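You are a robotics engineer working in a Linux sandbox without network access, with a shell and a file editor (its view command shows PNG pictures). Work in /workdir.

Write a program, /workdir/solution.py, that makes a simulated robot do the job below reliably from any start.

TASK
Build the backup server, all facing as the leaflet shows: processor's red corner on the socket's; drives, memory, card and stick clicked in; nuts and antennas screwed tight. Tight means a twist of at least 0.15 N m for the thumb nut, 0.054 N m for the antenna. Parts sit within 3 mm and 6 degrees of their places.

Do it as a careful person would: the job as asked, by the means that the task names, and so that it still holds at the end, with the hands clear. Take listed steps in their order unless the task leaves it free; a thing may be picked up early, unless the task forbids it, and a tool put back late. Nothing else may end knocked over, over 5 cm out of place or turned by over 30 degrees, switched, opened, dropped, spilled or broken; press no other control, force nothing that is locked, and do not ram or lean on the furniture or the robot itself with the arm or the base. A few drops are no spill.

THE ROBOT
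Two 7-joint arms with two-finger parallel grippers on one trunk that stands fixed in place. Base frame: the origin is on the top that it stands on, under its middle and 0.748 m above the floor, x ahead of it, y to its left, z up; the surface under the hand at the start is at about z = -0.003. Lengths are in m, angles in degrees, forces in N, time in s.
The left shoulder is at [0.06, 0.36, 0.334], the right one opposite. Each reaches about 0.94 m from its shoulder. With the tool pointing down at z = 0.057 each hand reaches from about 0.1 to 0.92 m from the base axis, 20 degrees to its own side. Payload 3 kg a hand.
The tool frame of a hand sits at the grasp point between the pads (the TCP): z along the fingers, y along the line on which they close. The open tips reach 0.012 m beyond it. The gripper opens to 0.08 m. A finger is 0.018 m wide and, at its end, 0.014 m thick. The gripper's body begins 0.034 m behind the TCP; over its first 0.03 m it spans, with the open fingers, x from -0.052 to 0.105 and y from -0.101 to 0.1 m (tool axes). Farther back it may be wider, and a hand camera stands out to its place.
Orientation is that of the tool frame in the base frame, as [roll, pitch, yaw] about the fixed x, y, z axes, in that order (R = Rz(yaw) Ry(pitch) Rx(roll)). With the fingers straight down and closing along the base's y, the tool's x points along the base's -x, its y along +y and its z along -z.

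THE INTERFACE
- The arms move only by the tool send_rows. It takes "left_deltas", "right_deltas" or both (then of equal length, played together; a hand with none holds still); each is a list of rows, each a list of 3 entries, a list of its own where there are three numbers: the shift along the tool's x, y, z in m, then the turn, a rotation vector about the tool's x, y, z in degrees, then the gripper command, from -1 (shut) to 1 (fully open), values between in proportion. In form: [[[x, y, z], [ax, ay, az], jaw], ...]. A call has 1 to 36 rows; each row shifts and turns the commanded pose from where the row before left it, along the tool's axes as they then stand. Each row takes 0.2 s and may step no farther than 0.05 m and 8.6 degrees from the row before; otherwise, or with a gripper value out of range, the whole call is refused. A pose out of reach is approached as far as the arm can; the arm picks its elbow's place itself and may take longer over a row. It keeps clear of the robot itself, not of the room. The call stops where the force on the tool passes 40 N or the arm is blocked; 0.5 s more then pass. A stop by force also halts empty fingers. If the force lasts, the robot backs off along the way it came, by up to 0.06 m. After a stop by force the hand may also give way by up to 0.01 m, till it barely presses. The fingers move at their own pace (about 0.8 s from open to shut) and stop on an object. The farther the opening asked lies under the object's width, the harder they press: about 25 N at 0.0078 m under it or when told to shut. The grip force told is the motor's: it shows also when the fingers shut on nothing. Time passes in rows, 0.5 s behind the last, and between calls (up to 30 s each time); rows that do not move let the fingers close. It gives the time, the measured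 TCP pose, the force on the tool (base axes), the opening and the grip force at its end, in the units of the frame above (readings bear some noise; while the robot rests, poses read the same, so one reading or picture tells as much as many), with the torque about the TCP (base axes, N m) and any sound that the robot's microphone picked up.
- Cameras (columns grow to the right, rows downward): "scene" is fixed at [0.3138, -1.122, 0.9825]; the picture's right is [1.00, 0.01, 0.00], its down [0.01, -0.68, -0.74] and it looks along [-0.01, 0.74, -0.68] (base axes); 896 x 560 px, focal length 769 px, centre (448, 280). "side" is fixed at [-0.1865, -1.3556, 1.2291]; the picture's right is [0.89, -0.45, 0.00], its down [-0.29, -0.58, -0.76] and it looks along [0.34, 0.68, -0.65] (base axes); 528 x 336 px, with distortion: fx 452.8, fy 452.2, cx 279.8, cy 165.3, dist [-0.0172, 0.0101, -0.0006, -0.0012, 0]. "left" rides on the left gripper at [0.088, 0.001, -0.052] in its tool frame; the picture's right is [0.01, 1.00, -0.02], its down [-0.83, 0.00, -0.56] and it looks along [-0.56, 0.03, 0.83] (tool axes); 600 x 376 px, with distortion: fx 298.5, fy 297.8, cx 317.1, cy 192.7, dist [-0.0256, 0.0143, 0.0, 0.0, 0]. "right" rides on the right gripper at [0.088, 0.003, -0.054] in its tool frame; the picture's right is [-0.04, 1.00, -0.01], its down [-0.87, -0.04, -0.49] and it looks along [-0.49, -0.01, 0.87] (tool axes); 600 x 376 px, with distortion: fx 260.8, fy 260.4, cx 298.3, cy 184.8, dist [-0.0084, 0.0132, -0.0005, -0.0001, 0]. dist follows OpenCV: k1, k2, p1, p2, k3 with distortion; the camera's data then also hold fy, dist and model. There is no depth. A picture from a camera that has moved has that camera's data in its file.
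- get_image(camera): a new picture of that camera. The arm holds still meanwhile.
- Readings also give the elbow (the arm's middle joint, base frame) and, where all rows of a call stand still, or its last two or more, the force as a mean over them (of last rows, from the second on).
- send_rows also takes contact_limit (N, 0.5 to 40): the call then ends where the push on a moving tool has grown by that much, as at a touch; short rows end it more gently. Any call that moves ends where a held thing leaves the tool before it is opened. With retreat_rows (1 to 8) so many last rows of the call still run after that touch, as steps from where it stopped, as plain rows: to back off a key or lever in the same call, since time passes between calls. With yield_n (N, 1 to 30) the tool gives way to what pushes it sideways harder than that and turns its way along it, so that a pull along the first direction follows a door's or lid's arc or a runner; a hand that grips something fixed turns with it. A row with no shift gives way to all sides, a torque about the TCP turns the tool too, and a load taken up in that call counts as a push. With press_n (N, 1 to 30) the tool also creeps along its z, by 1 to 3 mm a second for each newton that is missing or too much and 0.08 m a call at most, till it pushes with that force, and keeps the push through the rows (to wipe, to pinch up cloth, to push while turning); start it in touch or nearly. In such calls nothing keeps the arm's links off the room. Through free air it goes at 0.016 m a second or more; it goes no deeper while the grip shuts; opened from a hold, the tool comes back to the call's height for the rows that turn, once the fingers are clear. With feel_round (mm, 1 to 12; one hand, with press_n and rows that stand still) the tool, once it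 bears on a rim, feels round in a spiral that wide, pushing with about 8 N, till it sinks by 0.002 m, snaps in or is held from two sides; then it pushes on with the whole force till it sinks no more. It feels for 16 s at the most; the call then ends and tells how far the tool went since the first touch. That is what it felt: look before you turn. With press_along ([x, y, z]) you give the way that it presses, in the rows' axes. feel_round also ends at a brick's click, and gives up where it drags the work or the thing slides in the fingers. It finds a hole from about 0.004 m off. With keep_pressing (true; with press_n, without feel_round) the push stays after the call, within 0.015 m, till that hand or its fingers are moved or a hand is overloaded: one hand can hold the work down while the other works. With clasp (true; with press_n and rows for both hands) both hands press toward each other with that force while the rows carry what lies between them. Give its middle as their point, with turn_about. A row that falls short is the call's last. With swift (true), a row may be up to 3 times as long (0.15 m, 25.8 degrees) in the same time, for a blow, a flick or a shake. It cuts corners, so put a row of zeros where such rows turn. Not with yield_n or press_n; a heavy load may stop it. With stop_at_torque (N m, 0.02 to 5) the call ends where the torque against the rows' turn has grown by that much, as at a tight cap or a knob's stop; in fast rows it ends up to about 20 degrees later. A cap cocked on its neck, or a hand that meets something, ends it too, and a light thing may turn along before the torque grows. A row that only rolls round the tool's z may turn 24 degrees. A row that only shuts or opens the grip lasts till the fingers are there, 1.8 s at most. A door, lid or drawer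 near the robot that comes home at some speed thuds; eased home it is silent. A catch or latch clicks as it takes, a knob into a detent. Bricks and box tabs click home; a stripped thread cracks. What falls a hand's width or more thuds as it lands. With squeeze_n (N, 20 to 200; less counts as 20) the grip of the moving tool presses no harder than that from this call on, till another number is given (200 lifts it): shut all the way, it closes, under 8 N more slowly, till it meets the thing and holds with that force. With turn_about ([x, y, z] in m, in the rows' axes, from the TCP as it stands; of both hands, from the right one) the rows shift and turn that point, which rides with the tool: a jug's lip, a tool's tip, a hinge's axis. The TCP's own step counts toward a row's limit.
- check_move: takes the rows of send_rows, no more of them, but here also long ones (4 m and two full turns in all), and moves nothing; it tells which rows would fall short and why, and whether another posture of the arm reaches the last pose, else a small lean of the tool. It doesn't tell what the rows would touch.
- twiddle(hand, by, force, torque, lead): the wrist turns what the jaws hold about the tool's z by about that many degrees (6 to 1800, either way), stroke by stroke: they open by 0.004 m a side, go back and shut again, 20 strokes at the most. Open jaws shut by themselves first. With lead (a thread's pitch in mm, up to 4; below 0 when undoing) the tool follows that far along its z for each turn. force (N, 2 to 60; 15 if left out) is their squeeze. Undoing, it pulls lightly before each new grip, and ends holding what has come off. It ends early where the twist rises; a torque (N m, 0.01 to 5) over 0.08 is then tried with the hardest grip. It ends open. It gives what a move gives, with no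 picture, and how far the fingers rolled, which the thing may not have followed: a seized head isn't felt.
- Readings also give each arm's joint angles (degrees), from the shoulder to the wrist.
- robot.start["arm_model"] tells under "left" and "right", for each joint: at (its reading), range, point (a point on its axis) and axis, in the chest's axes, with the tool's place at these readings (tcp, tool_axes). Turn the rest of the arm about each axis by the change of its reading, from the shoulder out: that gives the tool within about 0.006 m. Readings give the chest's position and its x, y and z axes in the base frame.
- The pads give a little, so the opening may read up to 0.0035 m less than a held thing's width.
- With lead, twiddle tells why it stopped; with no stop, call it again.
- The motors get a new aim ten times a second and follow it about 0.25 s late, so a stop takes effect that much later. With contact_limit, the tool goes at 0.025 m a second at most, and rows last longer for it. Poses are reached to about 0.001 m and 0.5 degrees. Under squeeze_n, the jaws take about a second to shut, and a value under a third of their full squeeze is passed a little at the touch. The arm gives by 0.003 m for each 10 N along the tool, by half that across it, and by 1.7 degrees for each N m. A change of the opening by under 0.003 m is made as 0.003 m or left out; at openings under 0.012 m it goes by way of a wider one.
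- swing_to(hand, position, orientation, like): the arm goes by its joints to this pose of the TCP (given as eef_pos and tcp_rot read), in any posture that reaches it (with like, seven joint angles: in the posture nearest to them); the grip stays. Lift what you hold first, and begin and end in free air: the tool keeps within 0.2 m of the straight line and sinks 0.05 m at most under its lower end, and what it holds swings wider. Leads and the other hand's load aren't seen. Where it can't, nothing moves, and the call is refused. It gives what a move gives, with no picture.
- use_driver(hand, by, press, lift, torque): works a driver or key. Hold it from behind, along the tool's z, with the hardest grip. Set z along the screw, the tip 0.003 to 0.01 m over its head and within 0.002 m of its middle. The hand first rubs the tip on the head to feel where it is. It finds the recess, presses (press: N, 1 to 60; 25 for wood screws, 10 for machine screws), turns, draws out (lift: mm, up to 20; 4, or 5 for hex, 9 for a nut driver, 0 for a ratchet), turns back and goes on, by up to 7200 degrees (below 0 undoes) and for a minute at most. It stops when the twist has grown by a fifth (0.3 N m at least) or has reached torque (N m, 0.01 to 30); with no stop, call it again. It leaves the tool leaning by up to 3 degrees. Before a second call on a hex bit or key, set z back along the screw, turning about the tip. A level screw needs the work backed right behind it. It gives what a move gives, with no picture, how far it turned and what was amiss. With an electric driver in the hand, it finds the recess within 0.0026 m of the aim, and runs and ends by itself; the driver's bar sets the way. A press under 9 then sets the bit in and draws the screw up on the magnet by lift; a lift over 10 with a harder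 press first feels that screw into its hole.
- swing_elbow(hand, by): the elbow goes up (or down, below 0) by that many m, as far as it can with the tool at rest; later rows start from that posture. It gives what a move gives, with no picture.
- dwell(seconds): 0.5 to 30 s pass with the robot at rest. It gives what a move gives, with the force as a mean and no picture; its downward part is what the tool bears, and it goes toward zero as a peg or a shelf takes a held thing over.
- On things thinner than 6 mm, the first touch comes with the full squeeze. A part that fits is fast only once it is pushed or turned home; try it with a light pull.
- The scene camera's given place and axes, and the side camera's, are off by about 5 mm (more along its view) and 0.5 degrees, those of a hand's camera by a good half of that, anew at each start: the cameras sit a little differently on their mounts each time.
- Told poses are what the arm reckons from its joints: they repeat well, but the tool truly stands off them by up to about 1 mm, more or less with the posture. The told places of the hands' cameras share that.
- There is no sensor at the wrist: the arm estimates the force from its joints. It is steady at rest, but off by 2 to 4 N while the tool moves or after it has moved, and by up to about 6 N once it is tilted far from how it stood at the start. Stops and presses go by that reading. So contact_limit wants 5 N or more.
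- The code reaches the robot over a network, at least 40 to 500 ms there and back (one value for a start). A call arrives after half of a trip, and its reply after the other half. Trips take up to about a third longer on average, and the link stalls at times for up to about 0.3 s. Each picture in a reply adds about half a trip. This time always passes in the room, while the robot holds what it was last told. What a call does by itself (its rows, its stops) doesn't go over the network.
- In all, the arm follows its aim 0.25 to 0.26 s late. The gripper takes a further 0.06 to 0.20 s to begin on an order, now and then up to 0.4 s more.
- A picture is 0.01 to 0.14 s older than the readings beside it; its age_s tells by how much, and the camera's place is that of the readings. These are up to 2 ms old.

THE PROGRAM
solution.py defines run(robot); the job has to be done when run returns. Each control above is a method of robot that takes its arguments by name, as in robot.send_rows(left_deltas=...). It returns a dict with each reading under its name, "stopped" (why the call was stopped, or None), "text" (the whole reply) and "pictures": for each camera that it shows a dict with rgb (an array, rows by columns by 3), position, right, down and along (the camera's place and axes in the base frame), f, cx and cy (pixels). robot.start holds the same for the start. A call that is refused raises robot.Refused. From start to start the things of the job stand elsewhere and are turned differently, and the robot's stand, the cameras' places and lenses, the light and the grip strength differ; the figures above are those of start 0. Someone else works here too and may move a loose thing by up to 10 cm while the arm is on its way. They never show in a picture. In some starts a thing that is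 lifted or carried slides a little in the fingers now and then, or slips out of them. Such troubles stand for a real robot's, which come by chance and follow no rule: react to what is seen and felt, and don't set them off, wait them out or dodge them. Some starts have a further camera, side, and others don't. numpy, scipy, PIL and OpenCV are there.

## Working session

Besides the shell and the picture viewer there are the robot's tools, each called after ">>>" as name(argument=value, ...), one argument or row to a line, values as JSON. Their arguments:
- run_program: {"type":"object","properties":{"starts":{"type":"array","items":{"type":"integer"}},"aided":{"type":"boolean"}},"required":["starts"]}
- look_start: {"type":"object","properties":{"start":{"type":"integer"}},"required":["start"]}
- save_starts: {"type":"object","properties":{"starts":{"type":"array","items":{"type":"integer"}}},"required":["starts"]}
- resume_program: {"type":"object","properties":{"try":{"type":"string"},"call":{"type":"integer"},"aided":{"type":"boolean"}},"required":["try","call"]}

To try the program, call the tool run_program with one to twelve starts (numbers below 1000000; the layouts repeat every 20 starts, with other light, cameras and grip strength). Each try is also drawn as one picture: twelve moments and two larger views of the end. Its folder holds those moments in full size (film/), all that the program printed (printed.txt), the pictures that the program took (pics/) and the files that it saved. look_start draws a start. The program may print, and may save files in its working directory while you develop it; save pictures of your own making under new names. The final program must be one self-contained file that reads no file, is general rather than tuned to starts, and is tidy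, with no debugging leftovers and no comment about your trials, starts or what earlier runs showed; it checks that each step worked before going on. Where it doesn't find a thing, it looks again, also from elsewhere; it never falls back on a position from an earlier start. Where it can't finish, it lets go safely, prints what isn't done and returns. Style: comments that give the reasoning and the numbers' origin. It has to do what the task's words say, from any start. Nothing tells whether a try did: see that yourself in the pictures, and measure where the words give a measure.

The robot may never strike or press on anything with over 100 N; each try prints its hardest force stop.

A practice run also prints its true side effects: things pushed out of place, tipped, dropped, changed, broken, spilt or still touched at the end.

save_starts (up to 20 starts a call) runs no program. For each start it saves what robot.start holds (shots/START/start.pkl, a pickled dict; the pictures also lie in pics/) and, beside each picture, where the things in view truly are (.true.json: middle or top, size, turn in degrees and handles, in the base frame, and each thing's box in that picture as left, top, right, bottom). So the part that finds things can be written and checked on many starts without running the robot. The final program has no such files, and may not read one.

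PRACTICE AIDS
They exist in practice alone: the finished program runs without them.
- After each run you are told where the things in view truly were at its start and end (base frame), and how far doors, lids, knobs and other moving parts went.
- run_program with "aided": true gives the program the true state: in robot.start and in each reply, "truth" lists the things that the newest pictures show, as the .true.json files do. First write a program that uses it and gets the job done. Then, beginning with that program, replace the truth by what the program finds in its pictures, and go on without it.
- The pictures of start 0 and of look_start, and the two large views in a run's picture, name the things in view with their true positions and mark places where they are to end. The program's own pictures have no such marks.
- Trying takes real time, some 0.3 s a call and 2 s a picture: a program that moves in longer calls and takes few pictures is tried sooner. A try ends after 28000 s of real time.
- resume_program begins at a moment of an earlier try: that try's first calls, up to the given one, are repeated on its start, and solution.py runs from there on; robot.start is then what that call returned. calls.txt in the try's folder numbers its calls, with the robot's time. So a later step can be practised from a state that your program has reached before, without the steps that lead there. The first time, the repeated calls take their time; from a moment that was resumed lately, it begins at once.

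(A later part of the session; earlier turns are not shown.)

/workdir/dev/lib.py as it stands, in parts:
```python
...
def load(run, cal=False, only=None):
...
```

>>> run_program(
  starts=[260,261,262,263,264,265,266,267,268,269],
  aided=false,
)

```text
start 260: the program ran to its end; ended at 2032 s after 1030 calls; force stops 0; side effects: none; picture: runs/055_start260/film.png
truly, at the start (base frame, m): backup server middle [0.343, -0.105, 0.038], turned -2.0 degrees; coin cell middle [0.216, 0.164, 0.015], turned -2.0 degrees; processor middle [0.28, 0.126, 0.017], turned -172.0 degrees; heat sink middle [0.328, 0.266, 0.019], turned -84.0 degrees; cooling fan middle [0.42, 0.276, 0.011], turned -84.0 degrees; hard drive middle [0.265, -0.365, 0.056], turned -174.0 degrees; hard drive middle [0.315, -0.359, 0.056], turned -174.0 degrees; hard drive middle [0.366, -0.354, 0.056], turned -174.0 degrees; hard drive middle [0.417, -0.348, 0.056], turned -174.0 degrees; memory module middle [0.196, 0.256, 0.021], turned 96.0 degrees; memory module middle [0.246, 0.262, 0.021], turned 96.0 degrees; network card middle [0.282, -0.491, 0.029], turned -174.0 degrees; boot stick middle [0.362, -0.488, 0.031], turned -95.0 degrees; thumb nut middle [0.405, 0.116, 0.013], turned 134.0 degrees; antenna middle [0.494, -0.35, 0.056], turned -174.0 degrees; thumb nut middle [0.471, 0.162, 0.013], turned 70.0 degrees
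truly, at the end (base frame, m): backup server middle [0.343, -0.104, 0.038], turned -2.0 degrees; coin cell middle [0.328, -0.155, 0.029], turned -2.0 degrees; processor middle [0.256, -0.138, 0.023], turned -2.0 degrees; heat sink middle [0.257, -0.138, 0.04], turned -2.0 degrees; cooling fan middle [0.258, -0.139, 0.061], turned 178.0 degrees; hard drive middle [0.377, -0.11, 0.069], turned -2.0 degrees; hard drive middle [0.406, -0.111, 0.069], turned -2.0 degrees; hard drive middle [0.434, -0.112, 0.069], turned -2.0 degrees; hard drive middle [0.463, -0.113, 0.069], turned -2.0 degrees; memory module middle [0.26, -0.046, 0.035], turned -2.0 degrees; memory module middle [0.259, -0.077, 0.035], turned -2.0 degrees; network card middle [0.333, -0.063, 0.043], turned -2.0 degrees; boot stick middle [0.418, -0.175, 0.045], turned 178.0 degrees; thumb nut middle [0.293, -0.139, 0.075], turned 86.0 degrees; antenna middle [0.382, -0.036, 0.079], turned 170.0 degrees; thumb nut middle [0.22, -0.137, 0.075], turned -6.0 degrees
coin cell: it is not home
The server is built.

start 261: the program ran to its end; ended at 2490 s after 1295 calls; force stops 1, the hardest at 40 N; side effects: server cell on the floor; picture: runs/055_start261/film.png
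truly, at the start (base frame, m): backup server middle [0.399, -0.067, 0.041], turned 92.0 degrees; coin cell middle [0.251, 0.221, 0.018], turned -16.0 degrees; processor middle [0.296, 0.174, 0.019], turned 174.0 degrees; heat sink middle [0.367, 0.308, 0.022], turned -94.0 degrees; cooling fan middle [0.459, 0.302, 0.013], turned -94.0 degrees; hard drive middle [0.229, -0.301, 0.059], turned 1.0 degrees; hard drive middle [0.281, -0.301, 0.059], turned 1.0 degrees; hard drive middle [0.354, -0.3, 0.059], turned 175.0 degrees; hard drive middle [0.4, -0.277, 0.059], turned 6.0 degrees; memory module middle [0.222, 0.318, 0.024], turned 85.0 degrees; memory module middle [0.278, 0.335, 0.024], turned 86.0 degrees; network card middle [0.234, -0.43, 0.032], turned -179.0 degrees; boot stick middle [0.321, -0.436, 0.034], turned 101.0 degrees; thumb nut middle [0.436, 0.178, 0.016], turned 83.0 degrees; antenna middle [0.456, -0.333, 0.059], turned 55.0 degrees; thumb nut middle [0.429, 0.135, 0.016], turned 164.0 degrees
truly, at the end (base frame, m): backup server middle [0.399, -0.067, 0.041], turned 92.0 degrees; coin cell middle [0.812, 2.018, -0.744], turned -55.0 degrees; processor middle [0.439, -0.152, 0.026], turned 91.0 degrees; heat sink middle [0.368, 0.307, 0.022], turned -94.0 degrees; cooling fan middle [0.461, 0.301, 0.013], turned -94.0 degrees; hard drive middle [0.229, -0.301, 0.059], turned 1.0 degrees; hard drive middle [0.281, -0.301, 0.059], turned 1.0 degrees; hard drive middle [0.354, -0.3, 0.059], turned 175.0 degrees; hard drive middle [0.4, -0.277, 0.059], turned 6.0 degrees; memory module middle [0.346, -0.155, 0.038], turned -88.0 degrees; memory module middle [0.377, -0.154, 0.037], turned -88.0 degrees; network card middle [0.358,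 -0.079, 0.045], turned 91.0 degrees; boot stick middle [0.321, -0.436, 0.034], turned 101.0 degrees; thumb nut middle [0.437, 0.177, 0.016], turned 83.0 degrees; antenna middle [0.456, -0.333, 0.059], turned 55.0 degrees; thumb nut middle [0.431, 0.133, 0.016], turned 164.0 degrees
coin cell: stopped in row 4 (right hand): the held thing left the tool; the commanded pose is now the measured one
coin cell: the fingers did not close on it
coin cell: the fingers did not close on it
coin cell: it had to be drawn into the open
coin cell: the fingers do not get round it
coin cell: the fingers do not get round it
coin cell: it had to be drawn into the open
coin cell: no hand gets at it
coin cell: no hand gets at it
coin cell: no hand gets at it
coin cell: no hand gets at it
coin cell: no hand gets at it
coin cell: no hand gets at it
coin cell: no hand gets at it
coin cell: no hand gets at it
coin cell: no hand gets at it
coin cell: no hand gets at it
coin cell: no hand gets at it
Stopped: Trouble('the coin cell is not home after 18 attempts')
Not done: cooling fan, heat sink, hard drive, hard drive, hard drive, hard drive, boot stick, antenna, antenna, thumb nut, thumb nut, coin cell

start 262: the program ran to its end; ended at 2305 s after 1298 calls; force stops 0; side effects: none; picture: runs/055_start262/film.png
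truly, at the start (base frame, m): backup server middle [0.259, 0.06, 0.037], turned 0.0 degrees; coin cell middle [0.286, 0.266, 0.015], turned 3.0 degrees; processor middle [0.336, 0.231, 0.017], turned 1.0 degrees; heat sink middle [0.398, 0.361, 0.019], turned -89.0 degrees; cooling fan middle [0.484, 0.362, 0.012], turned -89.0 degrees; hard drive middle [0.237, -0.266, 0.054], turned -2.0 degrees; hard drive middle [0.285, -0.267, 0.054], turned -2.0 degrees; hard drive middle [0.333, -0.269, 0.054], turned -2.0 degrees; hard drive middle [0.381, -0.271, 0.054], turned -2.0 degrees; memory module middle [0.284, 0.374, 0.021], turned 87.0 degrees; memory module middle [0.329, 0.365, 0.021], turned 90.0 degrees; network card middle [0.236, -0.386, 0.029], turned 178.0 degrees; boot stick middle [0.321, -0.385, 0.031], turned 72.0 degrees; thumb nut middle [0.41, 0.219, 0.014], turned -160.0 degrees; antenna middle [0.428, -0.282, 0.054], turned 101.0 degrees; thumb nut middle [0.475, 0.151, 0.006], turned -122.0 degrees
truly, at the end (base frame, m): backup server middle [0.257, 0.059, 0.037], turned 1.0 degrees; processor middle [0.179, 0.023, 0.023], turned 1.0 degrees; heat sink middle [0.179, 0.022, 0.039], turned -179.0 degrees; cooling fan middle [0.177, 0.022, 0.058], turned -179.0 degrees; hard drive middle [0.29, 0.055, 0.066], turned 1.0 degrees; hard drive middle [0.317, 0.056, 0.066], turned 1.0 degrees; hard drive middle [0.344, 0.056, 0.066], turned 1.0 degrees; hard drive middle [0.37, 0.057, 0.066], turned 1.0 degrees; network card middle [0.246, 0.097, 0.041], turned 1.0 degrees; boot stick middle [0.331, -0.004, 0.044], turned -179.0 degrees; thumb nut middle [0.213, 0.023, 0.072], turned -37.0 degrees; antenna middle [0.291, 0.124, 0.075], turned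 95.0 degrees; thumb nut middle [0.144, 0.022, 0.071], turned 86.0 degrees; antenna middle [0.367, 0.125, 0.075], turned 174.0 degrees
network card: the hand fell short
network card: the hand fell short
The server is built.

start 263: the program ran to its end; ended at 1746 s after 1019 calls; force stops 0; side effects: none; picture: runs/055_start263/film.png
truly, at the start (base frame, m): backup server middle [0.297, -0.071, 0.03], turned -26.0 degrees; coin cell middle [0.222, 0.245, 0.009], turned 176.0 degrees; processor middle [0.299, 0.206, 0.01], turned 173.0 degrees; heat sink middle [0.357, 0.335, 0.012], turned -89.0 degrees; cooling fan middle [0.444, 0.336, 0.005], turned -89.0 degrees; hard drive middle [0.241, -0.289, 0.047], turned 0.0 degrees; hard drive middle [0.289, -0.289, 0.047], turned 0.0 degrees; hard drive middle [0.337, -0.289, 0.047], turned 0.0 degrees; hard drive middle [0.385, -0.289, 0.047], turned 0.0 degrees; memory module middle [0.246, 0.323, 0.014], turned 90.0 degrees; memory module middle [0.292, 0.349, 0.014], turned 95.0 degrees; network card middle [0.244, -0.409, 0.022], turned -180.0 degrees; boot stick middle [0.322, -0.41, 0.024], turned -112.0 degrees; thumb nut middle [0.441, 0.151, -0.001], turned 116.0 degrees; antenna middle [0.458, -0.298, 0.047], turned -68.0 degrees; thumb nut middle [0.375, 0.189, 0.007], turned 172.0 degrees
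truly, at the end (base frame, m): backup server middle [0.296, -0.068, 0.03], turned -27.0 degrees; coin cell middle [0.263, -0.106, 0.021], turned 152.0 degrees; processor middle [0.209, -0.063, 0.016], turned -27.0 degrees; heat sink middle [0.209, -0.063, 0.032], turned -27.0 degrees; cooling fan middle [0.208, -0.063, 0.051], turned -27.0 degrees; hard drive middle [0.323, -0.087, 0.06], turned -27.0 degrees; hard drive middle [0.347, -0.099, 0.06], turned -27.0 degrees; hard drive middle [0.371, -0.111, 0.06], turned -27.0 degrees; hard drive middle [0.395, -0.123, 0.06], turned -27.0 degrees; memory module middle [0.248, 0.014, 0.028], turned -27.0 degrees; memory module middle [0.235, -0.011, 0.028], turned -27.0 degrees; network card middle [0.304, -0.029, 0.035], turned -28.0 degrees; boot stick middle [0.332, -0.158, 0.037], turned 153.0 degrees; thumb nut middle [0.178, -0.047, 0.064], turned -7.0 degrees; antenna middle [0.356, -0.026, 0.068], turned -164.0 degrees; thumb nut middle [0.24, -0.079, 0.065], turned -10.0 degrees
The server is built.

start 264: the program ran to its end; ended at 3020 s after 1774 calls; force stops 0; side effects: none; picture: runs/055_start264/film.png
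truly, at the start (base frame, m): backup server middle [0.305, -0.003, 0.037], turned -120.0 degrees; coin cell middle [0.234, 0.271, 0.016], turned -179.0 degrees; processor middle [0.295, 0.237, 0.018], turned 8.0 degrees; heat sink middle [0.353, 0.362, 0.02], turned -89.0 degrees; cooling fan middle [0.437, 0.363, 0.013], turned -89.0 degrees; hard drive middle [0.243, -0.258, 0.054], turned 0.0 degrees; hard drive middle [0.289, -0.258, 0.054], turned 0.0 degrees; hard drive middle [0.319, -0.263, 0.054], turned -3.0 degrees; hard drive middle [0.361, -0.263, 0.054], turned 14.0 degrees; memory module middle [0.243, 0.353, 0.022], turned 85.0 degrees; memory module middle [0.302, 0.366, 0.022], turned 98.0 degrees; network card middle [0.247, -0.374, 0.029], turned -180.0 degrees; boot stick middle [0.32, -0.383, 0.031], turned 80.0 degrees; thumb nut middle [0.342, 0.243, 0.015], turned 17.0 degrees; antenna middle [0.448, -0.286, 0.054], turned -17.0 degrees; thumb nut middle [0.451, 0.231, 0.015], turned -147.0 degrees
truly, at the end (base frame, m): backup server middle [0.306, -0.005, 0.037], turned -120.0 degrees; coin cell middle [0.272, 0.027, 0.029], turned 60.0 degrees; processor middle [0.315, 0.078, 0.024], turned -120.0 degrees; heat sink middle [0.316, 0.078, 0.039], turned -120.0 degrees; cooling fan middle [0.316, 0.078, 0.058], turned -120.0 degrees; hard drive middle [0.286, -0.031, 0.066], turned -120.0 degrees; hard drive middle [0.273, -0.053, 0.066], turned -121.0 degrees; hard drive middle [0.26, -0.076, 0.066], turned -120.0 degrees; hard drive middle [0.247, -0.098, 0.066], turned -120.0 degrees; memory module middle [0.388, 0.036, 0.034], turned 60.0 degrees; memory module middle [0.364, 0.05, 0.034], turned 60.0 degrees; network card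 middle [0.343, -0.016, 0.042], turned -121.0 degrees; boot stick middle [0.217, -0.036, 0.044], turned -120.0 degrees; thumb nut middle [0.299, 0.049, 0.071], turned 168.0 degrees; antenna middle [0.343, -0.066, 0.074], turned -149.0 degrees; thumb nut middle [0.333, 0.107, 0.071], turned -63.0 degrees
processor: its place stays in doubt
heat sink: it is not home
The server is built.

start 265: the program ran to its end; ended at 1820 s after 897 calls; force stops 0; side effects: none; picture: runs/055_start265/film.png
truly, at the start (base frame, m): backup server middle [0.335, -0.009, 0.028], turned 175.0 degrees; coin cell middle [0.266, 0.206, 0.007], turned -15.0 degrees; processor middle [0.307, 0.156, 0.009], turned -165.0 degrees; heat sink middle [0.384, 0.274, 0.011], turned -97.0 degrees; cooling fan middle [0.468, 0.265, 0.003], turned -97.0 degrees; hard drive middle [0.217, -0.336, 0.044], turned -4.0 degrees; hard drive middle [0.263, -0.339, 0.044], turned -4.0 degrees; hard drive middle [0.31, -0.342, 0.044], turned -4.0 degrees; hard drive middle [0.356, -0.345, 0.044], turned -4.0 degrees; memory module middle [0.25, 0.308, 0.013], turned 83.0 degrees; memory module middle [0.296, 0.299, 0.013], turned 92.0 degrees; network card middle [0.212, -0.452, 0.02], turned 176.0 degrees; boot stick middle [0.295, -0.439, 0.022], turned 76.0 degrees; thumb nut middle [0.362, 0.143, 0.005], turned 144.0 degrees; antenna middle [0.446, -0.349, 0.044], turned 127.0 degrees; thumb nut middle [0.385, 0.109, 0.005], turned -51.0 degrees
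truly, at the end (base frame, m): backup server middle [0.333, -0.008, 0.028], turned 175.0 degrees; processor middle [0.413, 0.018, 0.014], turned 175.0 degrees; heat sink middle [0.413, 0.019, 0.03], turned -5.0 degrees; cooling fan middle [0.414, 0.019, 0.048], turned -5.0 degrees; hard drive middle [0.302, -0.002, 0.057], turned 175.0 degrees; hard drive middle [0.276, 0.0, 0.057], turned 175.0 degrees; hard drive middle [0.25, 0.003, 0.057], turned 175.0 degrees; hard drive middle [0.224, 0.005, 0.057], turned 175.0 degrees; memory module middle [0.406, -0.065, 0.025], turned -5.0 degrees; memory module middle [0.408, -0.037, 0.025], turned -5.0 degrees; network card middle [0.34, -0.046, 0.033], turned 174.0 degrees; boot stick middle [0.268, 0.059, 0.034], turned -5.0 degrees; thumb nut middle [0.38, 0.021, 0.062], turned 85.0 degrees; antenna middle [0.22, -0.062, 0.065], turned -26.0 degrees; thumb nut middle [0.447, 0.015, 0.061], turned -71.0 degrees; antenna middle [0.294, -0.069, 0.065], turned 30.0 degrees
The server is built.

start 266: the program ran to its end; ended at 1825 s after 1021 calls; force stops 0; side effects: none; picture: runs/055_start266/film.png
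truly, at the start (base frame, m): backup server middle [0.297, 0.071, 0.04], turned 152.0 degrees; coin cell middle [0.235, 0.314, 0.017], turned -14.0 degrees; processor middle [0.31, 0.268, 0.018], turned -11.0 degrees; heat sink middle [0.391, 0.401, 0.021], turned -95.0 degrees; cooling fan middle [0.483, 0.393, 0.012], turned -95.0 degrees; hard drive middle [0.22, -0.206, 0.058], turned -2.0 degrees; hard drive middle [0.254, -0.209, 0.058], turned -5.0 degrees; hard drive middle [0.288, -0.21, 0.058], turned -6.0 degrees; hard drive middle [0.378, -0.204, 0.058], turned -6.0 degrees; memory module middle [0.259, 0.419, 0.023], turned 85.0 degrees; memory module middle [0.291, 0.418, 0.023], turned 87.0 degrees; network card middle [0.194, -0.332, 0.031], turned 175.0 degrees; boot stick middle [0.25, -0.336, 0.033], turned 82.0 degrees; thumb nut middle [0.35, 0.224, 0.015], turned -136.0 degrees; antenna middle [0.431, -0.235, 0.058], turned -85.0 degrees; thumb nut middle [0.44, 0.226, 0.015], turned 21.0 degrees
truly, at the end (base frame, m): backup server middle [0.297, 0.072, 0.04], turned 153.0 degrees; processor middle [0.389, 0.065, 0.024], turned 153.0 degrees; heat sink middle [0.39, 0.066, 0.042], turned -27.0 degrees; cooling fan middle [0.389, 0.065, 0.062], turned -27.0 degrees; hard drive middle [0.191, 0.13, 0.071], turned 153.0 degrees; hard drive middle [0.217, 0.117, 0.071], turned 153.0 degrees; hard drive middle [0.268, 0.091, 0.071], turned 153.0 degrees; hard drive middle [0.242, 0.104, 0.071], turned 153.0 degrees; memory module middle [0.347, -0.017, 0.036], turned -28.0 degrees; memory module middle [0.361, 0.011, 0.036], turned -27.0 degrees; network card middle [0.288, 0.03, 0.045], turned 153.0 degrees; boot stick middle [0.259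, 0.167, 0.046], turned -27.0 degrees; thumb nut middle [0.357, 0.082, 0.076], turned 25.0 degrees; antenna middle [0.159, 0.064, 0.08], turned 81.0 degrees; thumb nut middle [0.422, 0.049, 0.076], turned 98.0 degrees; antenna middle [0.232, 0.026, 0.08], turned 52.0 degrees
The server is built.

start 267: the program ran to its end; ended at 1955 s after 1006 calls; force stops 0; side effects: none; picture: runs/055_start267/film.png
truly, at the start (base frame, m): backup server middle [0.31, 0.006, 0.037], turned -99.0 degrees; coin cell middle [0.274, 0.273, 0.013], turned -4.0 degrees; processor middle [0.334, 0.233, 0.015], turned 14.0 degrees; heat sink middle [0.405, 0.369, 0.017], turned -93.0 degrees; cooling fan middle [0.499, 0.365, 0.009], turned -93.0 degrees; hard drive middle [0.24, -0.247, 0.055], turned -4.0 degrees; hard drive middle [0.27, -0.271, 0.055], turned 8.0 degrees; hard drive middle [0.344, -0.255, 0.055], turned -4.0 degrees; hard drive middle [0.375, -0.252, 0.055], turned 3.0 degrees; memory module middle [0.283, 0.381, 0.019], turned 95.0 degrees; memory module middle [0.342, 0.371, 0.019], turned 87.0 degrees; network card middle [0.234, -0.378, 0.028], turned 176.0 degrees; boot stick middle [0.322, -0.387, 0.03], turned 99.0 degrees; thumb nut middle [0.463, 0.231, 0.011], turned 105.0 degrees; antenna middle [0.465, -0.248, 0.055], turned -49.0 degrees; thumb nut middle [0.436, 0.211, 0.011], turned 104.0 degrees
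truly, at the end (base frame, m): backup server middle [0.308, 0.004, 0.037], turned -99.0 degrees; coin cell middle [0.259, 0.025, 0.027], turned -98.0 degrees; processor middle [0.285, 0.096, 0.021], turned -99.0 degrees; heat sink middle [0.285, 0.095, 0.039], turned -99.0 degrees; cooling fan middle [0.285, 0.095, 0.059], turned -99.0 degrees; hard drive middle [0.286, -0.117, 0.069], turned -99.0 degrees; hard drive middle [0.299, -0.03, 0.069], turned -99.0 degrees; hard drive middle [0.294, -0.059, 0.069], turned -99.0 degrees; hard drive middle [0.29, -0.088, 0.069], turned -99.0 degrees; memory module middle [0.377, 0.081, 0.033], turned 82.0 degrees; memory module middle [0.346, 0.086, 0.034], turned -99.0 degrees; network card middle [0.352, 0.009, 0.041], turned -99.0 degrees; boot stick middle [0.228, -0.063, 0.043], turned 81.0 degrees; thumb nut middle [0.29, 0.133, 0.074], turned -140.0 degrees; antenna middle [0.373, -0.044, 0.078], turned -32.0 degrees; thumb nut middle [0.279, 0.059, 0.074], turned -69.0 degrees
hard drive: stopped in row 28 (left hand): the held thing left the tool; the commanded pose is now the measured one
The server is built.

start 268: the program ran to its end; ended at 2316 s after 1058 calls; force stops 0; side effects: none; picture: runs/055_start268/film.png
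truly, at the start (base frame, m): backup server middle [0.305, -0.149, 0.039], turned 178.0 degrees; processor middle [0.288, 0.094, 0.017], turned -5.0 degrees; heat sink middle [0.363, 0.229, 0.02], turned -92.0 degrees; cooling fan middle [0.457, 0.226, 0.011], turned -92.0 degrees; hard drive middle [0.253, -0.388, 0.057], turned 1.0 degrees; hard drive middle [0.289, -0.394, 0.057], turned 0.0 degrees; hard drive middle [0.357, -0.385, 0.057], turned 1.0 degrees; hard drive middle [0.409, -0.384, 0.057], turned 1.0 degrees; memory module middle [0.209, 0.238, 0.022], turned 73.0 degrees; memory module middle [0.28, 0.237, 0.022], turned -92.0 degrees; network card middle [0.27, -0.514, 0.03], turned -172.0 degrees; boot stick middle [0.326, -0.499, 0.032], turned 96.0 degrees; thumb nut middle [0.345, 0.107, 0.014], turned -53.0 degrees; antenna middle [0.485, -0.419, 0.057], turned -2.0 degrees; thumb nut middle [0.449, 0.066, 0.014], turned -34.0 degrees; antenna middle [0.49, -0.487, 0.057], turned -179.0 degrees
truly, at the end (base frame, m): backup server middle [0.305, -0.149, 0.039], turned 178.0 degrees; processor middle [0.392, -0.114, 0.024], turned 178.0 degrees; heat sink middle [0.392, -0.114, 0.041], turned 178.0 degrees; cooling fan middle [0.393, -0.113, 0.062], turned 178.0 degrees; hard drive middle [0.269, -0.144, 0.071], turned 178.0 degrees; hard drive middle [0.24, -0.143, 0.071], turned 178.0 degrees; hard drive middle [0.211, -0.142, 0.071], turned 178.0 degrees; hard drive middle [0.182, -0.141, 0.071], turned 178.0 degrees; memory module middle [0.389, -0.208, 0.036], turned -2.0 degrees; memory module middle [0.39, -0.177, 0.036], turned 178.0 degrees; network card middle [0.315, -0.191, 0.044], turned 178.0 degrees; boot stick middle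 [0.227, -0.078, 0.046], turned 179.0 degrees; thumb nut middle [0.355, -0.113, 0.077], turned 76.0 degrees; antenna middle [0.265, -0.219, 0.081], turned -180.0 degrees; thumb nut middle [0.43, -0.115, 0.076], turned -147.0 degrees; antenna middle [0.181, -0.216, 0.081], turned 32.0 degrees
cooling fan: it was moved
The server is built.

start 269: the program ran to its end; ended at 1906 s after 1175 calls; force stops 1, the hardest at 82 N; side effects: none; picture: runs/055_start269/film.png
truly, at the start (base frame, m): backup server middle [0.26, 0.057, 0.036], turned 13.0 degrees; coin cell middle [0.265, 0.309, 0.013], turned -7.0 degrees; processor middle [0.332, 0.26, 0.015], turned -179.0 degrees; heat sink middle [0.41, 0.391, 0.017], turned -97.0 degrees; cooling fan middle [0.502, 0.38, 0.009], turned -97.0 degrees; hard drive middle [0.207, -0.196, 0.055], turned -6.0 degrees; hard drive middle [0.244, -0.19, 0.055], turned -7.0 degrees; hard drive middle [0.331, -0.209, 0.055], turned -8.0 degrees; hard drive middle [0.362, -0.213, 0.055], turned -6.0 degrees; memory module middle [0.283, 0.391, 0.019], turned 84.0 degrees; memory module middle [0.347, 0.396, 0.019], turned 99.0 degrees; network card middle [0.196, -0.324, 0.028], turned 174.0 degrees; boot stick middle [0.245, -0.321, 0.03], turned 99.0 degrees; thumb nut middle [0.454, 0.243, 0.011], turned -92.0 degrees; antenna middle [0.419, -0.246, 0.055], turned 29.0 degrees; thumb nut middle [0.483, 0.197, 0.011], turned -178.0 degrees
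truly, at the end (base frame, m): backup server middle [0.26, 0.058, 0.036], turned 13.0 degrees; coin cell middle [0.259, 0.004, 0.027], turned 13.0 degrees; processor middle [0.185, 0.003, 0.021], turned 13.0 degrees; heat sink middle [0.185, 0.002, 0.038], turned -167.0 degrees; cooling fan middle [0.185, 0.002, 0.059], turned -167.0 degrees; hard drive middle [0.38, 0.081, 0.068], turned 13.0 degrees; hard drive middle [0.351, 0.074, 0.068], turned 13.0 degrees; hard drive middle [0.295, 0.061, 0.068], turned 13.0 degrees; hard drive middle [0.323, 0.068, 0.068], turned 13.0 degrees; memory module middle [0.164, 0.093, 0.033], turned 13.0 degrees; memory module middle [0.171, 0.063, 0.033], turned -167.0 degrees; network card middle [0.24, 0.095, 0.042], turned 13.0 degrees; boot stick middle [0.352, 0.008, 0.044], turned 13.0 degrees; thumb nut middle [0.221, 0.01, 0.074], turned -11.0 degrees; antenna middle [0.28, 0.134, 0.077], turned -118.0 degrees; thumb nut middle [0.148, -0.006, 0.074], turned -130.0 degrees
thumb nut: the force on the tool passed its limit at 82 N (the readings are from after the stop); the commanded pose is now the measured one
The server is built.
```

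```bash
cd /workdir && grep -n "left the tool\|passed its limit\|thud" runs/055_start261/calls.txt | cut -c1-200 | head; grep -n "passed its limit" runs/055_start269/calls.txt | cut -c1-200; cat dev/endcheck.py; cat dev/calls.py; cat dev/seq.py
```

```text
# usage: endcheck.py RUN < lines "start sx sy sz yaw drive_z | code x y z yaw, ..."
exec(open('/workdir/dev/lib.py').read())
import json
K = dict(p=PROCESSOR, h=HEAT_SINK, f=FAN, d=DRIVE, m=MEMORY, n=CARD, b=STICK, t=NUT, a=ANTENNA, c=CELL)
def view_of(f):
    p = json.load(open(f[:-3] + 'json')); p['rgb'] = cv2.imread(f)[:, :, ::-1]
    cam = shift(*1000 * np.array(p['position'])); cam[:3, :3] = Rotation.from_matrix(np.c_[p['right'], p['down'], p['along']]).as_matrix()
    s = json.load(open(os.path.dirname(f) + '/000_' + f.split('_')[-1][:-3] + 'json'))
    m = shift(88, 2, -53); m[:3, :3] = turn(y=180)[:3, :3].T @ Rotation.from_matrix(np.c_[s['right'], s['down'], s['along']]).as_matrix()
    return View(p, Mount(), cam @ inverse(m), 75)
if __name__ == '__main__':
  ims = []
  for l in sys.stdin:
    head, rest = l.split('|'); st, x, y, z, yaw = map(float, head.split())
    items = [(K[w.split()[0]], *map(float, w.split()[1:])) for w in rest.split(',')]
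    from scipy.optimize import least_squares
    def offs(q):
        B = shift(*q[:3]) @ turn(z=q[3]); out = []
        for k, *p in items:
            o = [apply(inverse(B), p[:3]) - np.r_[pl, k.floor + k.shape.middle[2]] * q[4] - (k is CARD) * np.array([1.25, 0, 0]) for pl in k.places]; i = int(np.argmin(length(o))); out.append((o[i], k, i))
        return out
    q = least_squares(lambda q: np.r_[np.concatenate([o[0] for o in offs(q) if o[1].clicks or o[1] is ANTENNA]), q[0] - x, q[1] - y, q[2] + 40 * q[4] - z], [x, y, z - 40, yaw, 1]).x
    O = offs(q); worst = max(O, key=lambda o: length(o[0])); miss = [(k, i) for k in LEAFLET_ORDER for i in range(len(k.places)) if not any(o[1] is k and o[2] == i for o in O)]
    print(int(st), 'worst %.1f mm' % length(worst[0]), worst[1].name, 'turn %d' % max(abs(wrap(p[3] - yaw, k.period)) for k, *p in items if not k.tight), 'unlisted', [k.name for k, i in miss])
    B = shift(*q[:3]) @ turn(z=q[3]); home = {(k, i): Body(k.shape, B @ shift(*np.r_[pl, k.floor] * q[4]) @ turn(z=k.yaw), q[4]) for k in LEAFLET_ORDER for i, pl in enumerate(k.places)}
    files = sorted(glob.glob('/workdir/runs/%s_start%d/pics/*.png' % (sys.argv[1], st)), key=lambda p: -int(p.split('/')[-1].split('_')[0]))[:14]
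    V = [view_of(f) for f in files]
    for key in miss:
        b = home[key]; oth = [o for o in home.values() if o is not b] + [Body(SERVER, B, q[4])]
        j = max(range(len(V)), key=lambda j: len(V[j].outline(b, oth)) / length(V[j].eye - b.middle) * .9 ** j)
        im = draw(V[j], [b], 2 if key[0] is not ANTENNA else 1, (200, 200), oth); cv2.putText(im, '%d %s -%d' % (st, key[0].name, j), (3, 14), 0, .45, (0, 255, 255)); ims.append(im)
  sheet('a', ims, 6)
exec(open('/workdir/dev/lib.py').read())
run, n0, n1 = sys.argv[1], int(sys.argv[2]), int(sys.argv[3])
n = -1
for name, kw, r in records('/workdir/runs/' + run):
    if isinstance(r, dict): n += 1
    if not n0 <= n <= n1: continue
    if not isinstance(r, dict): print('  ', name, r[:300]); continue
    h = kw.get('hand') or ('left' if 'left_deltas' in kw else 'right')
    if name == 'check_move': print(n, name, h, r['text'][:int(sys.argv[4]) if len(sys.argv) > 4 else 200].replace('\n', ' ')); continue
    if name == 'get_image': print(n, name); continue
    print(n, name, h, len(kw.get(h + '_deltas', [])), np.round(np.array(r[h + '_eef_pos']) * 1e3), np.round(r[h + '_tcp_rot']), np.round(r[h + '_joint angles']), r['stopped'], '|', r['text'].split('\n')[0][:int(sys.argv[4]) if len(sys.argv) > 4 else 200])
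exec(open('/workdir/dev/lib.py').read())
run, n0, n1, ref = sys.argv[1], *map(int, sys.argv[2:5]); only = len(sys.argv) > 5
R = [r for r in records('/workdir/runs/' + run) if isinstance(r[2], dict)]
P = pickle.load(open('/workdir/runs/%s/cal.pk' % run, 'rb'))[0]
h = 'left' if 'left_deltas' in R[ref][1] else 'right'; p0 = np.array(R[ref][2][h + '_eef_pos']) * 1e3
for n in range(n0, n1 + 1):
    name, kw, r = R[n]
    if 'left_eef_pos' in r and name != 'get_image' and (not only or 'contact_limit' in kw):
        print('%d %s F%s w%.1f %s;' % (n, ((np.array(r[h + '_eef_pos']) * 1e3 - p0) @ P[:3, :3]).round(1), np.round(r[h + '_force'] @ P[:3, :3]).astype(int), r[h + '_gripper_width'] * 1e3, r.get('heard') or ''), end=' ')
print(R[ref][2][h + '_tcp_rot'], np.round(R[ref][2][h + '_joint angles']))
```

View /workdir/runs/055_start261/film.png

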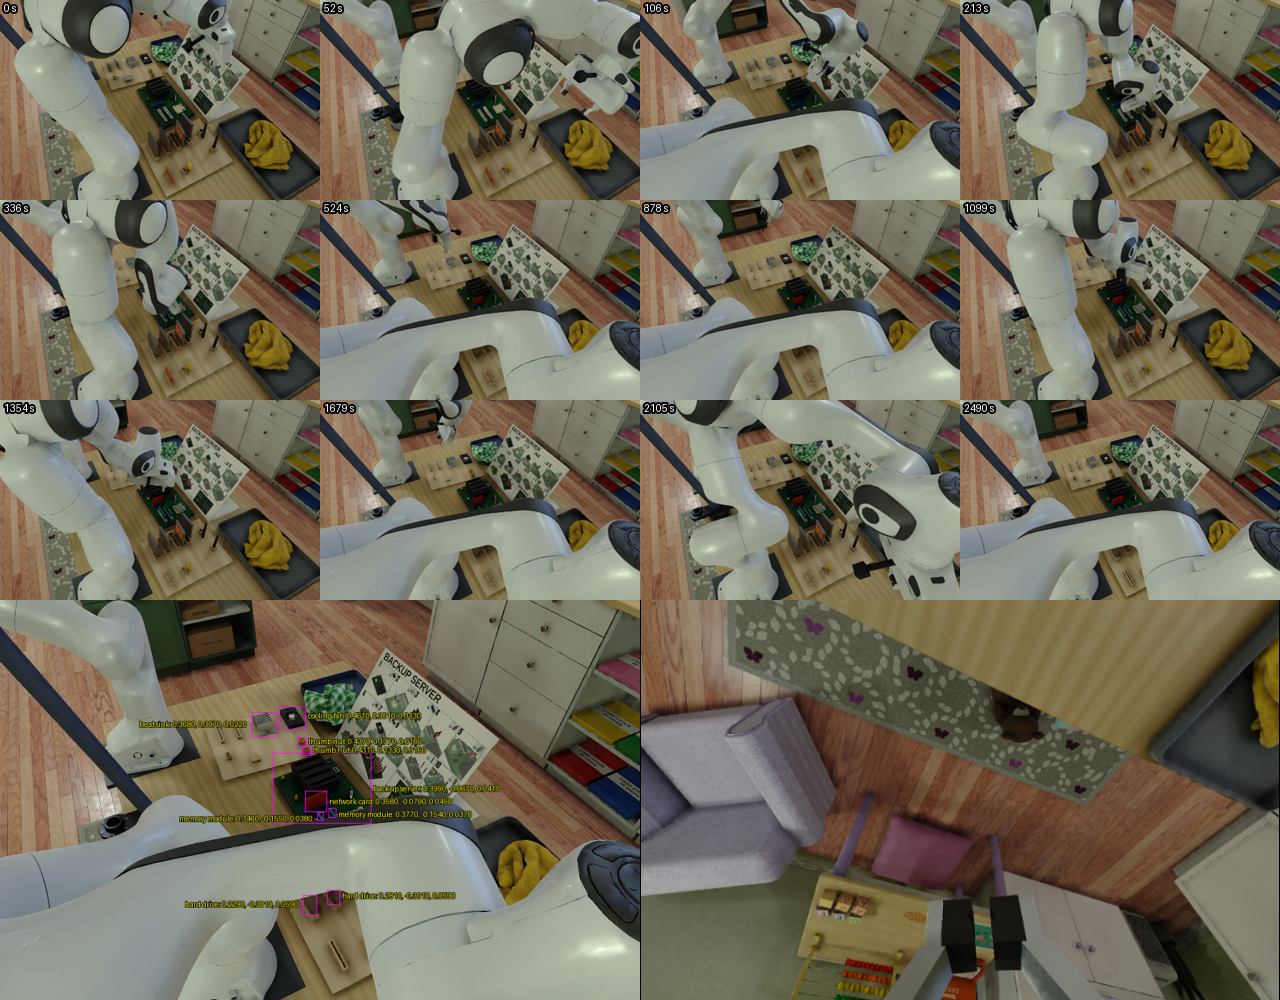

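```bash
cd /workdir && head -3 runs/055_start261/calls.txt | cut -c1-250; grep -n -i "stop" runs/055_start261/calls.txt | cut -c1-200 | head -5; awk '{print}' runs/055_start261/calls.txt | sed -n 195,245p | cut -c1-110; ls runs/055_start261 runs/055_start261/pics | head -120 | tr '\n' ' '
```

```text
1 0.1 s get_image
2 0.2 s get_image
3 1.1 s send_rows
195 317.1 s send_rows
196 318.1 s send_rows
197 319.5 s send_rows
198 320.5 s send_rows
199 321.5 s send_rows
200 322.5 s send_rows
201 323.5 s send_rows
202 324.5 s send_rows
203 325.5 s send_rows
204 326.5 s send_rows
205 327.5 s send_rows
206 328.5 s send_rows
207 329.4 s send_rows
208 330.8 s send_rows
209 333.2 s send_rows
210 335.8 s send_rows
211 338.6 s send_rows
212 339.4 s swing_to
213 340.6 s check_move
214 340.8 s check_move
215 341.0 s check_move
216 347.2 s send_rows
217 347.3 s get_image
218 347.5 s check_move
219 350.5 s send_rows
220 350.6 s get_image
221 350.8 s check_move
222 357.8 s send_rows
223 357.9 s get_image
224 360.2 s send_rows
225 367.3 s send_rows
226 367.4 s get_image
227 369.6 s send_rows
228 370.9 s send_rows
229 377.1 s send_rows
230 385.0 s send_rows
231 391.7 s send_rows
232 391.8 s get_image
233 395.1 s send_rows
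234 395.2 s get_image
235 396.6 s send_rows
236 399.7 s send_rows
237 400.9 s send_rows
238 402.6 s send_rows
239 403.8 s send_rows
240 404.8 s send_rows
241 406.2 s send_rows
242 407.2 s send_rows
243 408.2 s send_rows
244 409.2 s send_rows
245 410.2 s send_rows
runs/055_start261: calls.txt film film.png pics printed.txt solution.py  runs/055_start261/pics: 000_left.json 000_left.png 000_right.json 000_right.png 000_scene.json 000_scene.png 000_side.json 000_side.png 001_left.json 001_left.png 002_right.json 002_right.png 015_left.json 015_left.png 018_left.json 018_left.png 021_left.json 021_left.png 025_left.json 025_left.png 028_left.json 028_left.png 031_left.json 031_left.png 035_left.json 035_left.png 038_left.json 038_left.png 041_left.json 041_left.png 049_right.json 049_right.png 052_right.json 052_right.png 056_right.json 056_right.png 059_right.json 059_right.png 062_right.json 062_right.png 066_right.json 066_right.png 069_right.json 069_right.png 073_right.json 073_right.png 076_right.json 076_right.png 080_right.json 080_right.png 083_right.json 083_right.png 087_right.json 087_right.png 090_right.json 090_right.png 094_right.json 094_right.png 1001_left.json 1001_left.png 1004_left.json 1004_left.png 1007_left.json 1007_left.png 1010_left.json 1010_left.png 1013_left.json 1013_left.png 1016_left.json 1016_left.png 1019_left.json 1019_left.png 1022_left.json 1022_left.png 1025_left.json 1025_left.png 1028_left.json 1028_left.png 1031_left.json 1031_left.png 1034_left.json 1034_left.png 1038_left.json 1038_left.png 1041_left.json 1041_left.png 1044_left.json 1044_left.png 1047_left.json 1047_left.png 104_left.json 104_left.png 1050_left.json 1050_left.png 1053_left.json 1053_left.png 1059_right.json 1059_right.png 1062_right.json 1062_right.png 1065_right.json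 1065_right.png 1068_right.json 1068_right.png 1071_right.json 1071_right.png 1074_right.json 1074_right.png 1077_right.json 1077_right.png 107_left.json 
```

```bash
cd /workdir && python dev/endcheck.py 055 <<'EOF'
260 343 -104 38 -2|c 328 -155 29 -2,p 256 -138 23 -2,h 257 -138 40 -2,f 258 -139 61 178,d 377 -110 69 -2,d 406 -111 69 -2,d 434 -112 69 -2,d 463 -113 69 -2,m 260 -46 35 -2,m 259 -77 35 -2,n 333 -63 43 -2,b 418 -175 45 178,t 293 -139 75 86,a 382 -36 79 170,t 220 -137 75 -6
262 257 59 37 1|p 179 23 23 1,h 179 22 39 -179,f 177 22 58 -179,d 290 55 66 1,d 317 56 66 1,d 344 56 66 1,d 370 57 66 1,n 246 97 41 1,b 331 -4 44 -179,t 213 23 72 -37,a 291 124 75 95,t 144 22 71 86,a 367 125 75 174
263 296 -68 30 -27|c 263 -106 21 152,p 209 -63 16 -27,h 209 -63 32 -27,f 208 -63 51 -27,d 323 -87 60 -27,d 347 -99 60 -27,d 371 -111 60 -27,d 395 -123 60 -27,m 248 14 28 -27,m 235 -11 28 -27,n 304 -29 35 -28,b 332 -158 37 153,t 178 -47 64 -7,a 356 -26 68 -164,t 240 -79 65 -10
264 306 -5 37 -120|c 272 27 29 60,p 315 78 24 -120,h 316 78 39 -120,f 316 78 58 -120,d 286 -31 66 -120,d 273 -53 66 -121,d 260 -76 66 -120,d 247 -98 66 -120,m 388 36 34 60,m 364 50 34 60,n 343 -16 42 -121,b 217 -36 44 -120,t 299 49 71 168,a 343 -66 74 -149,t 333 107 71 -63
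265 333 -8 28 175|p 413 18 14 175,h 413 19 30 -5,f 414 19 48 -5,d 302 -2 57 175,d 276 0 57 175,d 250 3 57 175,d 224 5 57 175,m 406 -65 25 -5,m 408 -37 25 -5,n 340 -46 33 174,b 268 59 34 -5,t 380 21 62 85,a 220 -62 65 -26,t 447 15 61 -71,a 294 -69 65 30
266 297 72 40 153|p 389 65 24 153,h 390 66 42 -27,f 389 65 62 -27,d 191 130 71 153,d 217 117 71 153,d 268 91 71 153,d 242 104 71 153,m 347 -17 36 -28,m 361 11 36 -27,n 288 30 45 153,b 259 167 46 -27,t 357 82 76 25,a 159 64 80 81,t 422 49 76 98,a 232 26 80 52
267 308 4 37 -99|c 259 25 27 -98,p 285 96 21 -99,h 285 95 39 -99,f 285 95 59 -99,d 286 -117 69 -99,d 299 -30 69 -99,d 294 -59 69 -99,d 290 -88 69 -99,m 377 81 33 82,m 346 86 34 -99,n 352 9 41 -99,b 228 -63 43 81,t 290 133 74 -140,a 373 -44 78 -32,t 279 59 74 -69
268 305 -149 39 178|p 392 -114 24 178,h 392 -114 41 178,f 393 -113 62 178,d 269 -144 71 178,d 240 -143 71 178,d 211 -142 71 178,d 182 -141 71 178,m 389 -208 36 -2,m 390 -177 36 178,n 315 -191 44 178,b 227 -78 46 179,t 355 -113 77 76,a 265 -219 81 -180,t 430 -115 76 -147,a 181 -216 81 32
269 260 58 36 13|c 259 4 27 13,p 185 3 21 13,h 185 2 38 -167,f 185 2 59 -167,d 380 81 68 13,d 351 74 68 13,d 295 61 68 13,d 323 68 68 13,m 164 93 33 13,m 171 63 33 -167,n 240 95 42 13,b 352 8 44 13,t 221 10 74 -11,a 280 134 77 -118,t 148 -6 74 -130
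EOF
ls v | head -50 | tr '\n' ' '; cmp solution.py /tmp/final_v16.py
```

```text
260 worst 1.8 mm cooling fan turn 0 unlisted ['antenna']
262 worst 1.6 mm cooling fan turn 0 unlisted ['memory module', 'memory module', 'coin cell']
263 worst 1.5 mm thumb nut turn 1 unlisted ['antenna']
264 worst 1.3 mm coin cell turn 1 unlisted ['antenna']
265 worst 1.5 mm cooling fan turn 1 unlisted ['coin cell']
266 worst 1.0 mm heat sink turn 1 unlisted ['coin cell']
267 worst 1.4 mm cooling fan turn 1 unlisted ['antenna']
268 worst 1.6 mm cooling fan turn 1 unlisted ['coin cell']
269 worst 1.1 mm antenna turn 0 unlisted ['antenna']
a.png b.png bench_a.pk bench_b.pk c.png c_033_start81.png c_033_start83.png c_040_start192.png col.pk drops.pk face.pk find.pk leaf.pk scenes.pk scenes0.png scenes18.png scenes9.png t.py truth.txt 
```

View /workdir/v/a.png

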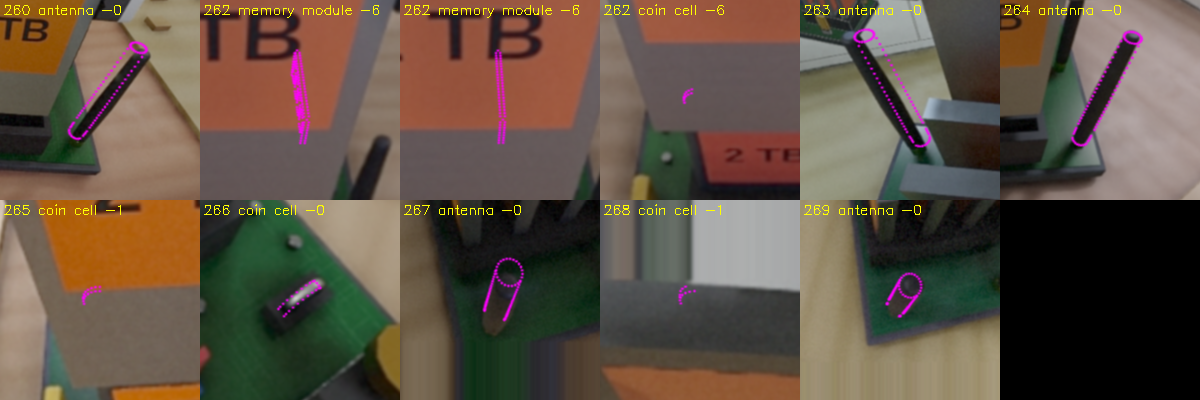

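```bash
cd /workdir && sed -n 246,315p runs/055_start261/calls.txt | tr '\n' ';'; python - <<'EOF'
import glob, json, cv2, numpy as np
fs = sorted(glob.glob('/workdir/runs/055_start261/pics/*.png'), key=lambda p:int(p.split('/')[-1].split('_')[0]))
fs = [f for f in fs if 250 <= int(f.split('/')[-1].split('_')[0]) <= 300][:9]
ims=[]
for f in fs:
    j=json.load(open(f[:-3]+'json')); print(f.split('/')[-1], np.round(j['position'],3))
    im=cv2.imread(f); cv2.putText(im,f.split('/')[-1],(3,14),0,.5,(0,255,255)); ims.append(im)
while len(ims)%3: ims.append(ims[0]*0)
cv2.imwrite('/workdir/v/b.png', cv2.resize(np.vstack([np.hstack(ims[i:i+3]) for i in range(0,len(ims),3)]),None,fx=.8,fy=.8))
EOF
```

```text
246 411.2 s send_rows;247 412.2 s send_rows;248 413.3 s send_rows;249 414.2 s send_rows;250 415.2 s send_rows;251 416.6 s send_rows;252 418.6 s send_rows;253 421.2 s send_rows;254 423.0 s send_rows;255 426.8 s swing_to;256 427.2 s check_move;257 427.3 s check_move;258 427.5 s check_move;259 430.1 s send_rows;260 430.3 s get_image;261 430.4 s check_move;262 433.2 s send_rows;263 433.4 s get_image;264 435.1 s send_rows;265 436.9 s send_rows;266 437.0 s get_image;267 438.6 s send_rows;268 439.8 s send_rows;269 446.0 s send_rows;270 449.9 s send_rows;271 451.5 s send_rows;272 452.2 s send_rows;273 459.1 s send_rows;274 462.7 s swing_to;275 465.4 s swing_to;276 465.6 s check_move;277 469.8 s send_rows;278 469.9 s get_image;279 470.0 s check_move;280 471.6 s send_rows;281 471.7 s get_image;282 471.9 s check_move;283 473.2 s send_rows;284 473.3 s get_image;285 473.5 s check_move;286 474.9 s send_rows;287 475.0 s get_image;288 475.2 s check_move;289 476.4 s send_rows;290 476.5 s get_image;291 476.7 s check_move;292 478.1 s send_rows;293 478.2 s get_image;294 491.1 s check_move;295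 493.2 s send_rows;296 493.4 s get_image;297 493.6 s check_move;298 496.4 s send_rows;299 496.4 s get_image;300 496.6 s check_move;301 499.6 s send_rows;302 499.7 s get_image;303 500.0 s check_move;304 502.8 s send_rows;305 502.9 s get_image;306 503.1 s check_move;307 506.1 s send_rows;308 506.2 s get_image;309 510.9 s check_move;310 517.2 s send_rows;311 517.4 s get_image;312 517.5 s check_move;313 517.7 s check_move;314 517.8 s check_move;315 517.9 s check_move;252_right.png [ 0.236 -0.459  0.197]
256_right.png [ 0.387 -0.531  0.226]
259_right.png [ 0.235 -0.409  0.186]
266_right.png [ 0.38  -0.081  0.301]
268_right.png [ 0.38  -0.081  0.193]
296_right.png [0.336 0.176 0.148]
299_right.png [0.222 0.13  0.148]
```

```bash
cd /workdir && cmp solution.py /tmp/final_v16.py && cmp solution.py runs/055_start260/solution.py && echo same && sed -e 's/\[:14\]/[:60]/' -e 's/\* \.9 \*\* j/* .995 ** j/' dev/endcheck.py > /tmp/endcheck2.py && python /tmp/endcheck2.py 055 <<'EOF'
262 257 59 37 1|p 179 23 23 1,h 179 22 39 -179,f 177 22 58 -179,d 290 55 66 1,d 317 56 66 1,d 344 56 66 1,d 370 57 66 1,n 246 97 41 1,b 331 -4 44 -179,t 213 23 72 -37,a 291 124 75 95,t 144 22 71 86,a 367 125 75 174
265 333 -8 28 175|p 413 18 14 175,h 413 19 30 -5,f 414 19 48 -5,d 302 -2 57 175,d 276 0 57 175,d 250 3 57 175,d 224 5 57 175,m 406 -65 25 -5,m 408 -37 25 -5,n 340 -46 33 174,b 268 59 34 -5,t 380 21 62 85,a 220 -62 65 -26,t 447 15 61 -71,a 294 -69 65 30
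268 305 -149 39 178|p 392 -114 24 178,h 392 -114 41 178,f 393 -113 62 178,d 269 -144 71 178,d 240 -143 71 178,d 211 -142 71 178,d 182 -141 71 178,m 389 -208 36 -2,m 390 -177 36 178,n 315 -191 44 178,b 227 -78 46 179,t 355 -113 77 76,a 265 -219 81 -180,t 430 -115 76 -147,a 181 -216 81 32
EOF
```

```text
same
262 worst 1.6 mm cooling fan turn 0 unlisted ['memory module', 'memory module', 'coin cell']
265 worst 1.5 mm cooling fan turn 1 unlisted ['coin cell']
268 worst 1.6 mm cooling fan turn 1 unlisted ['coin cell']
```

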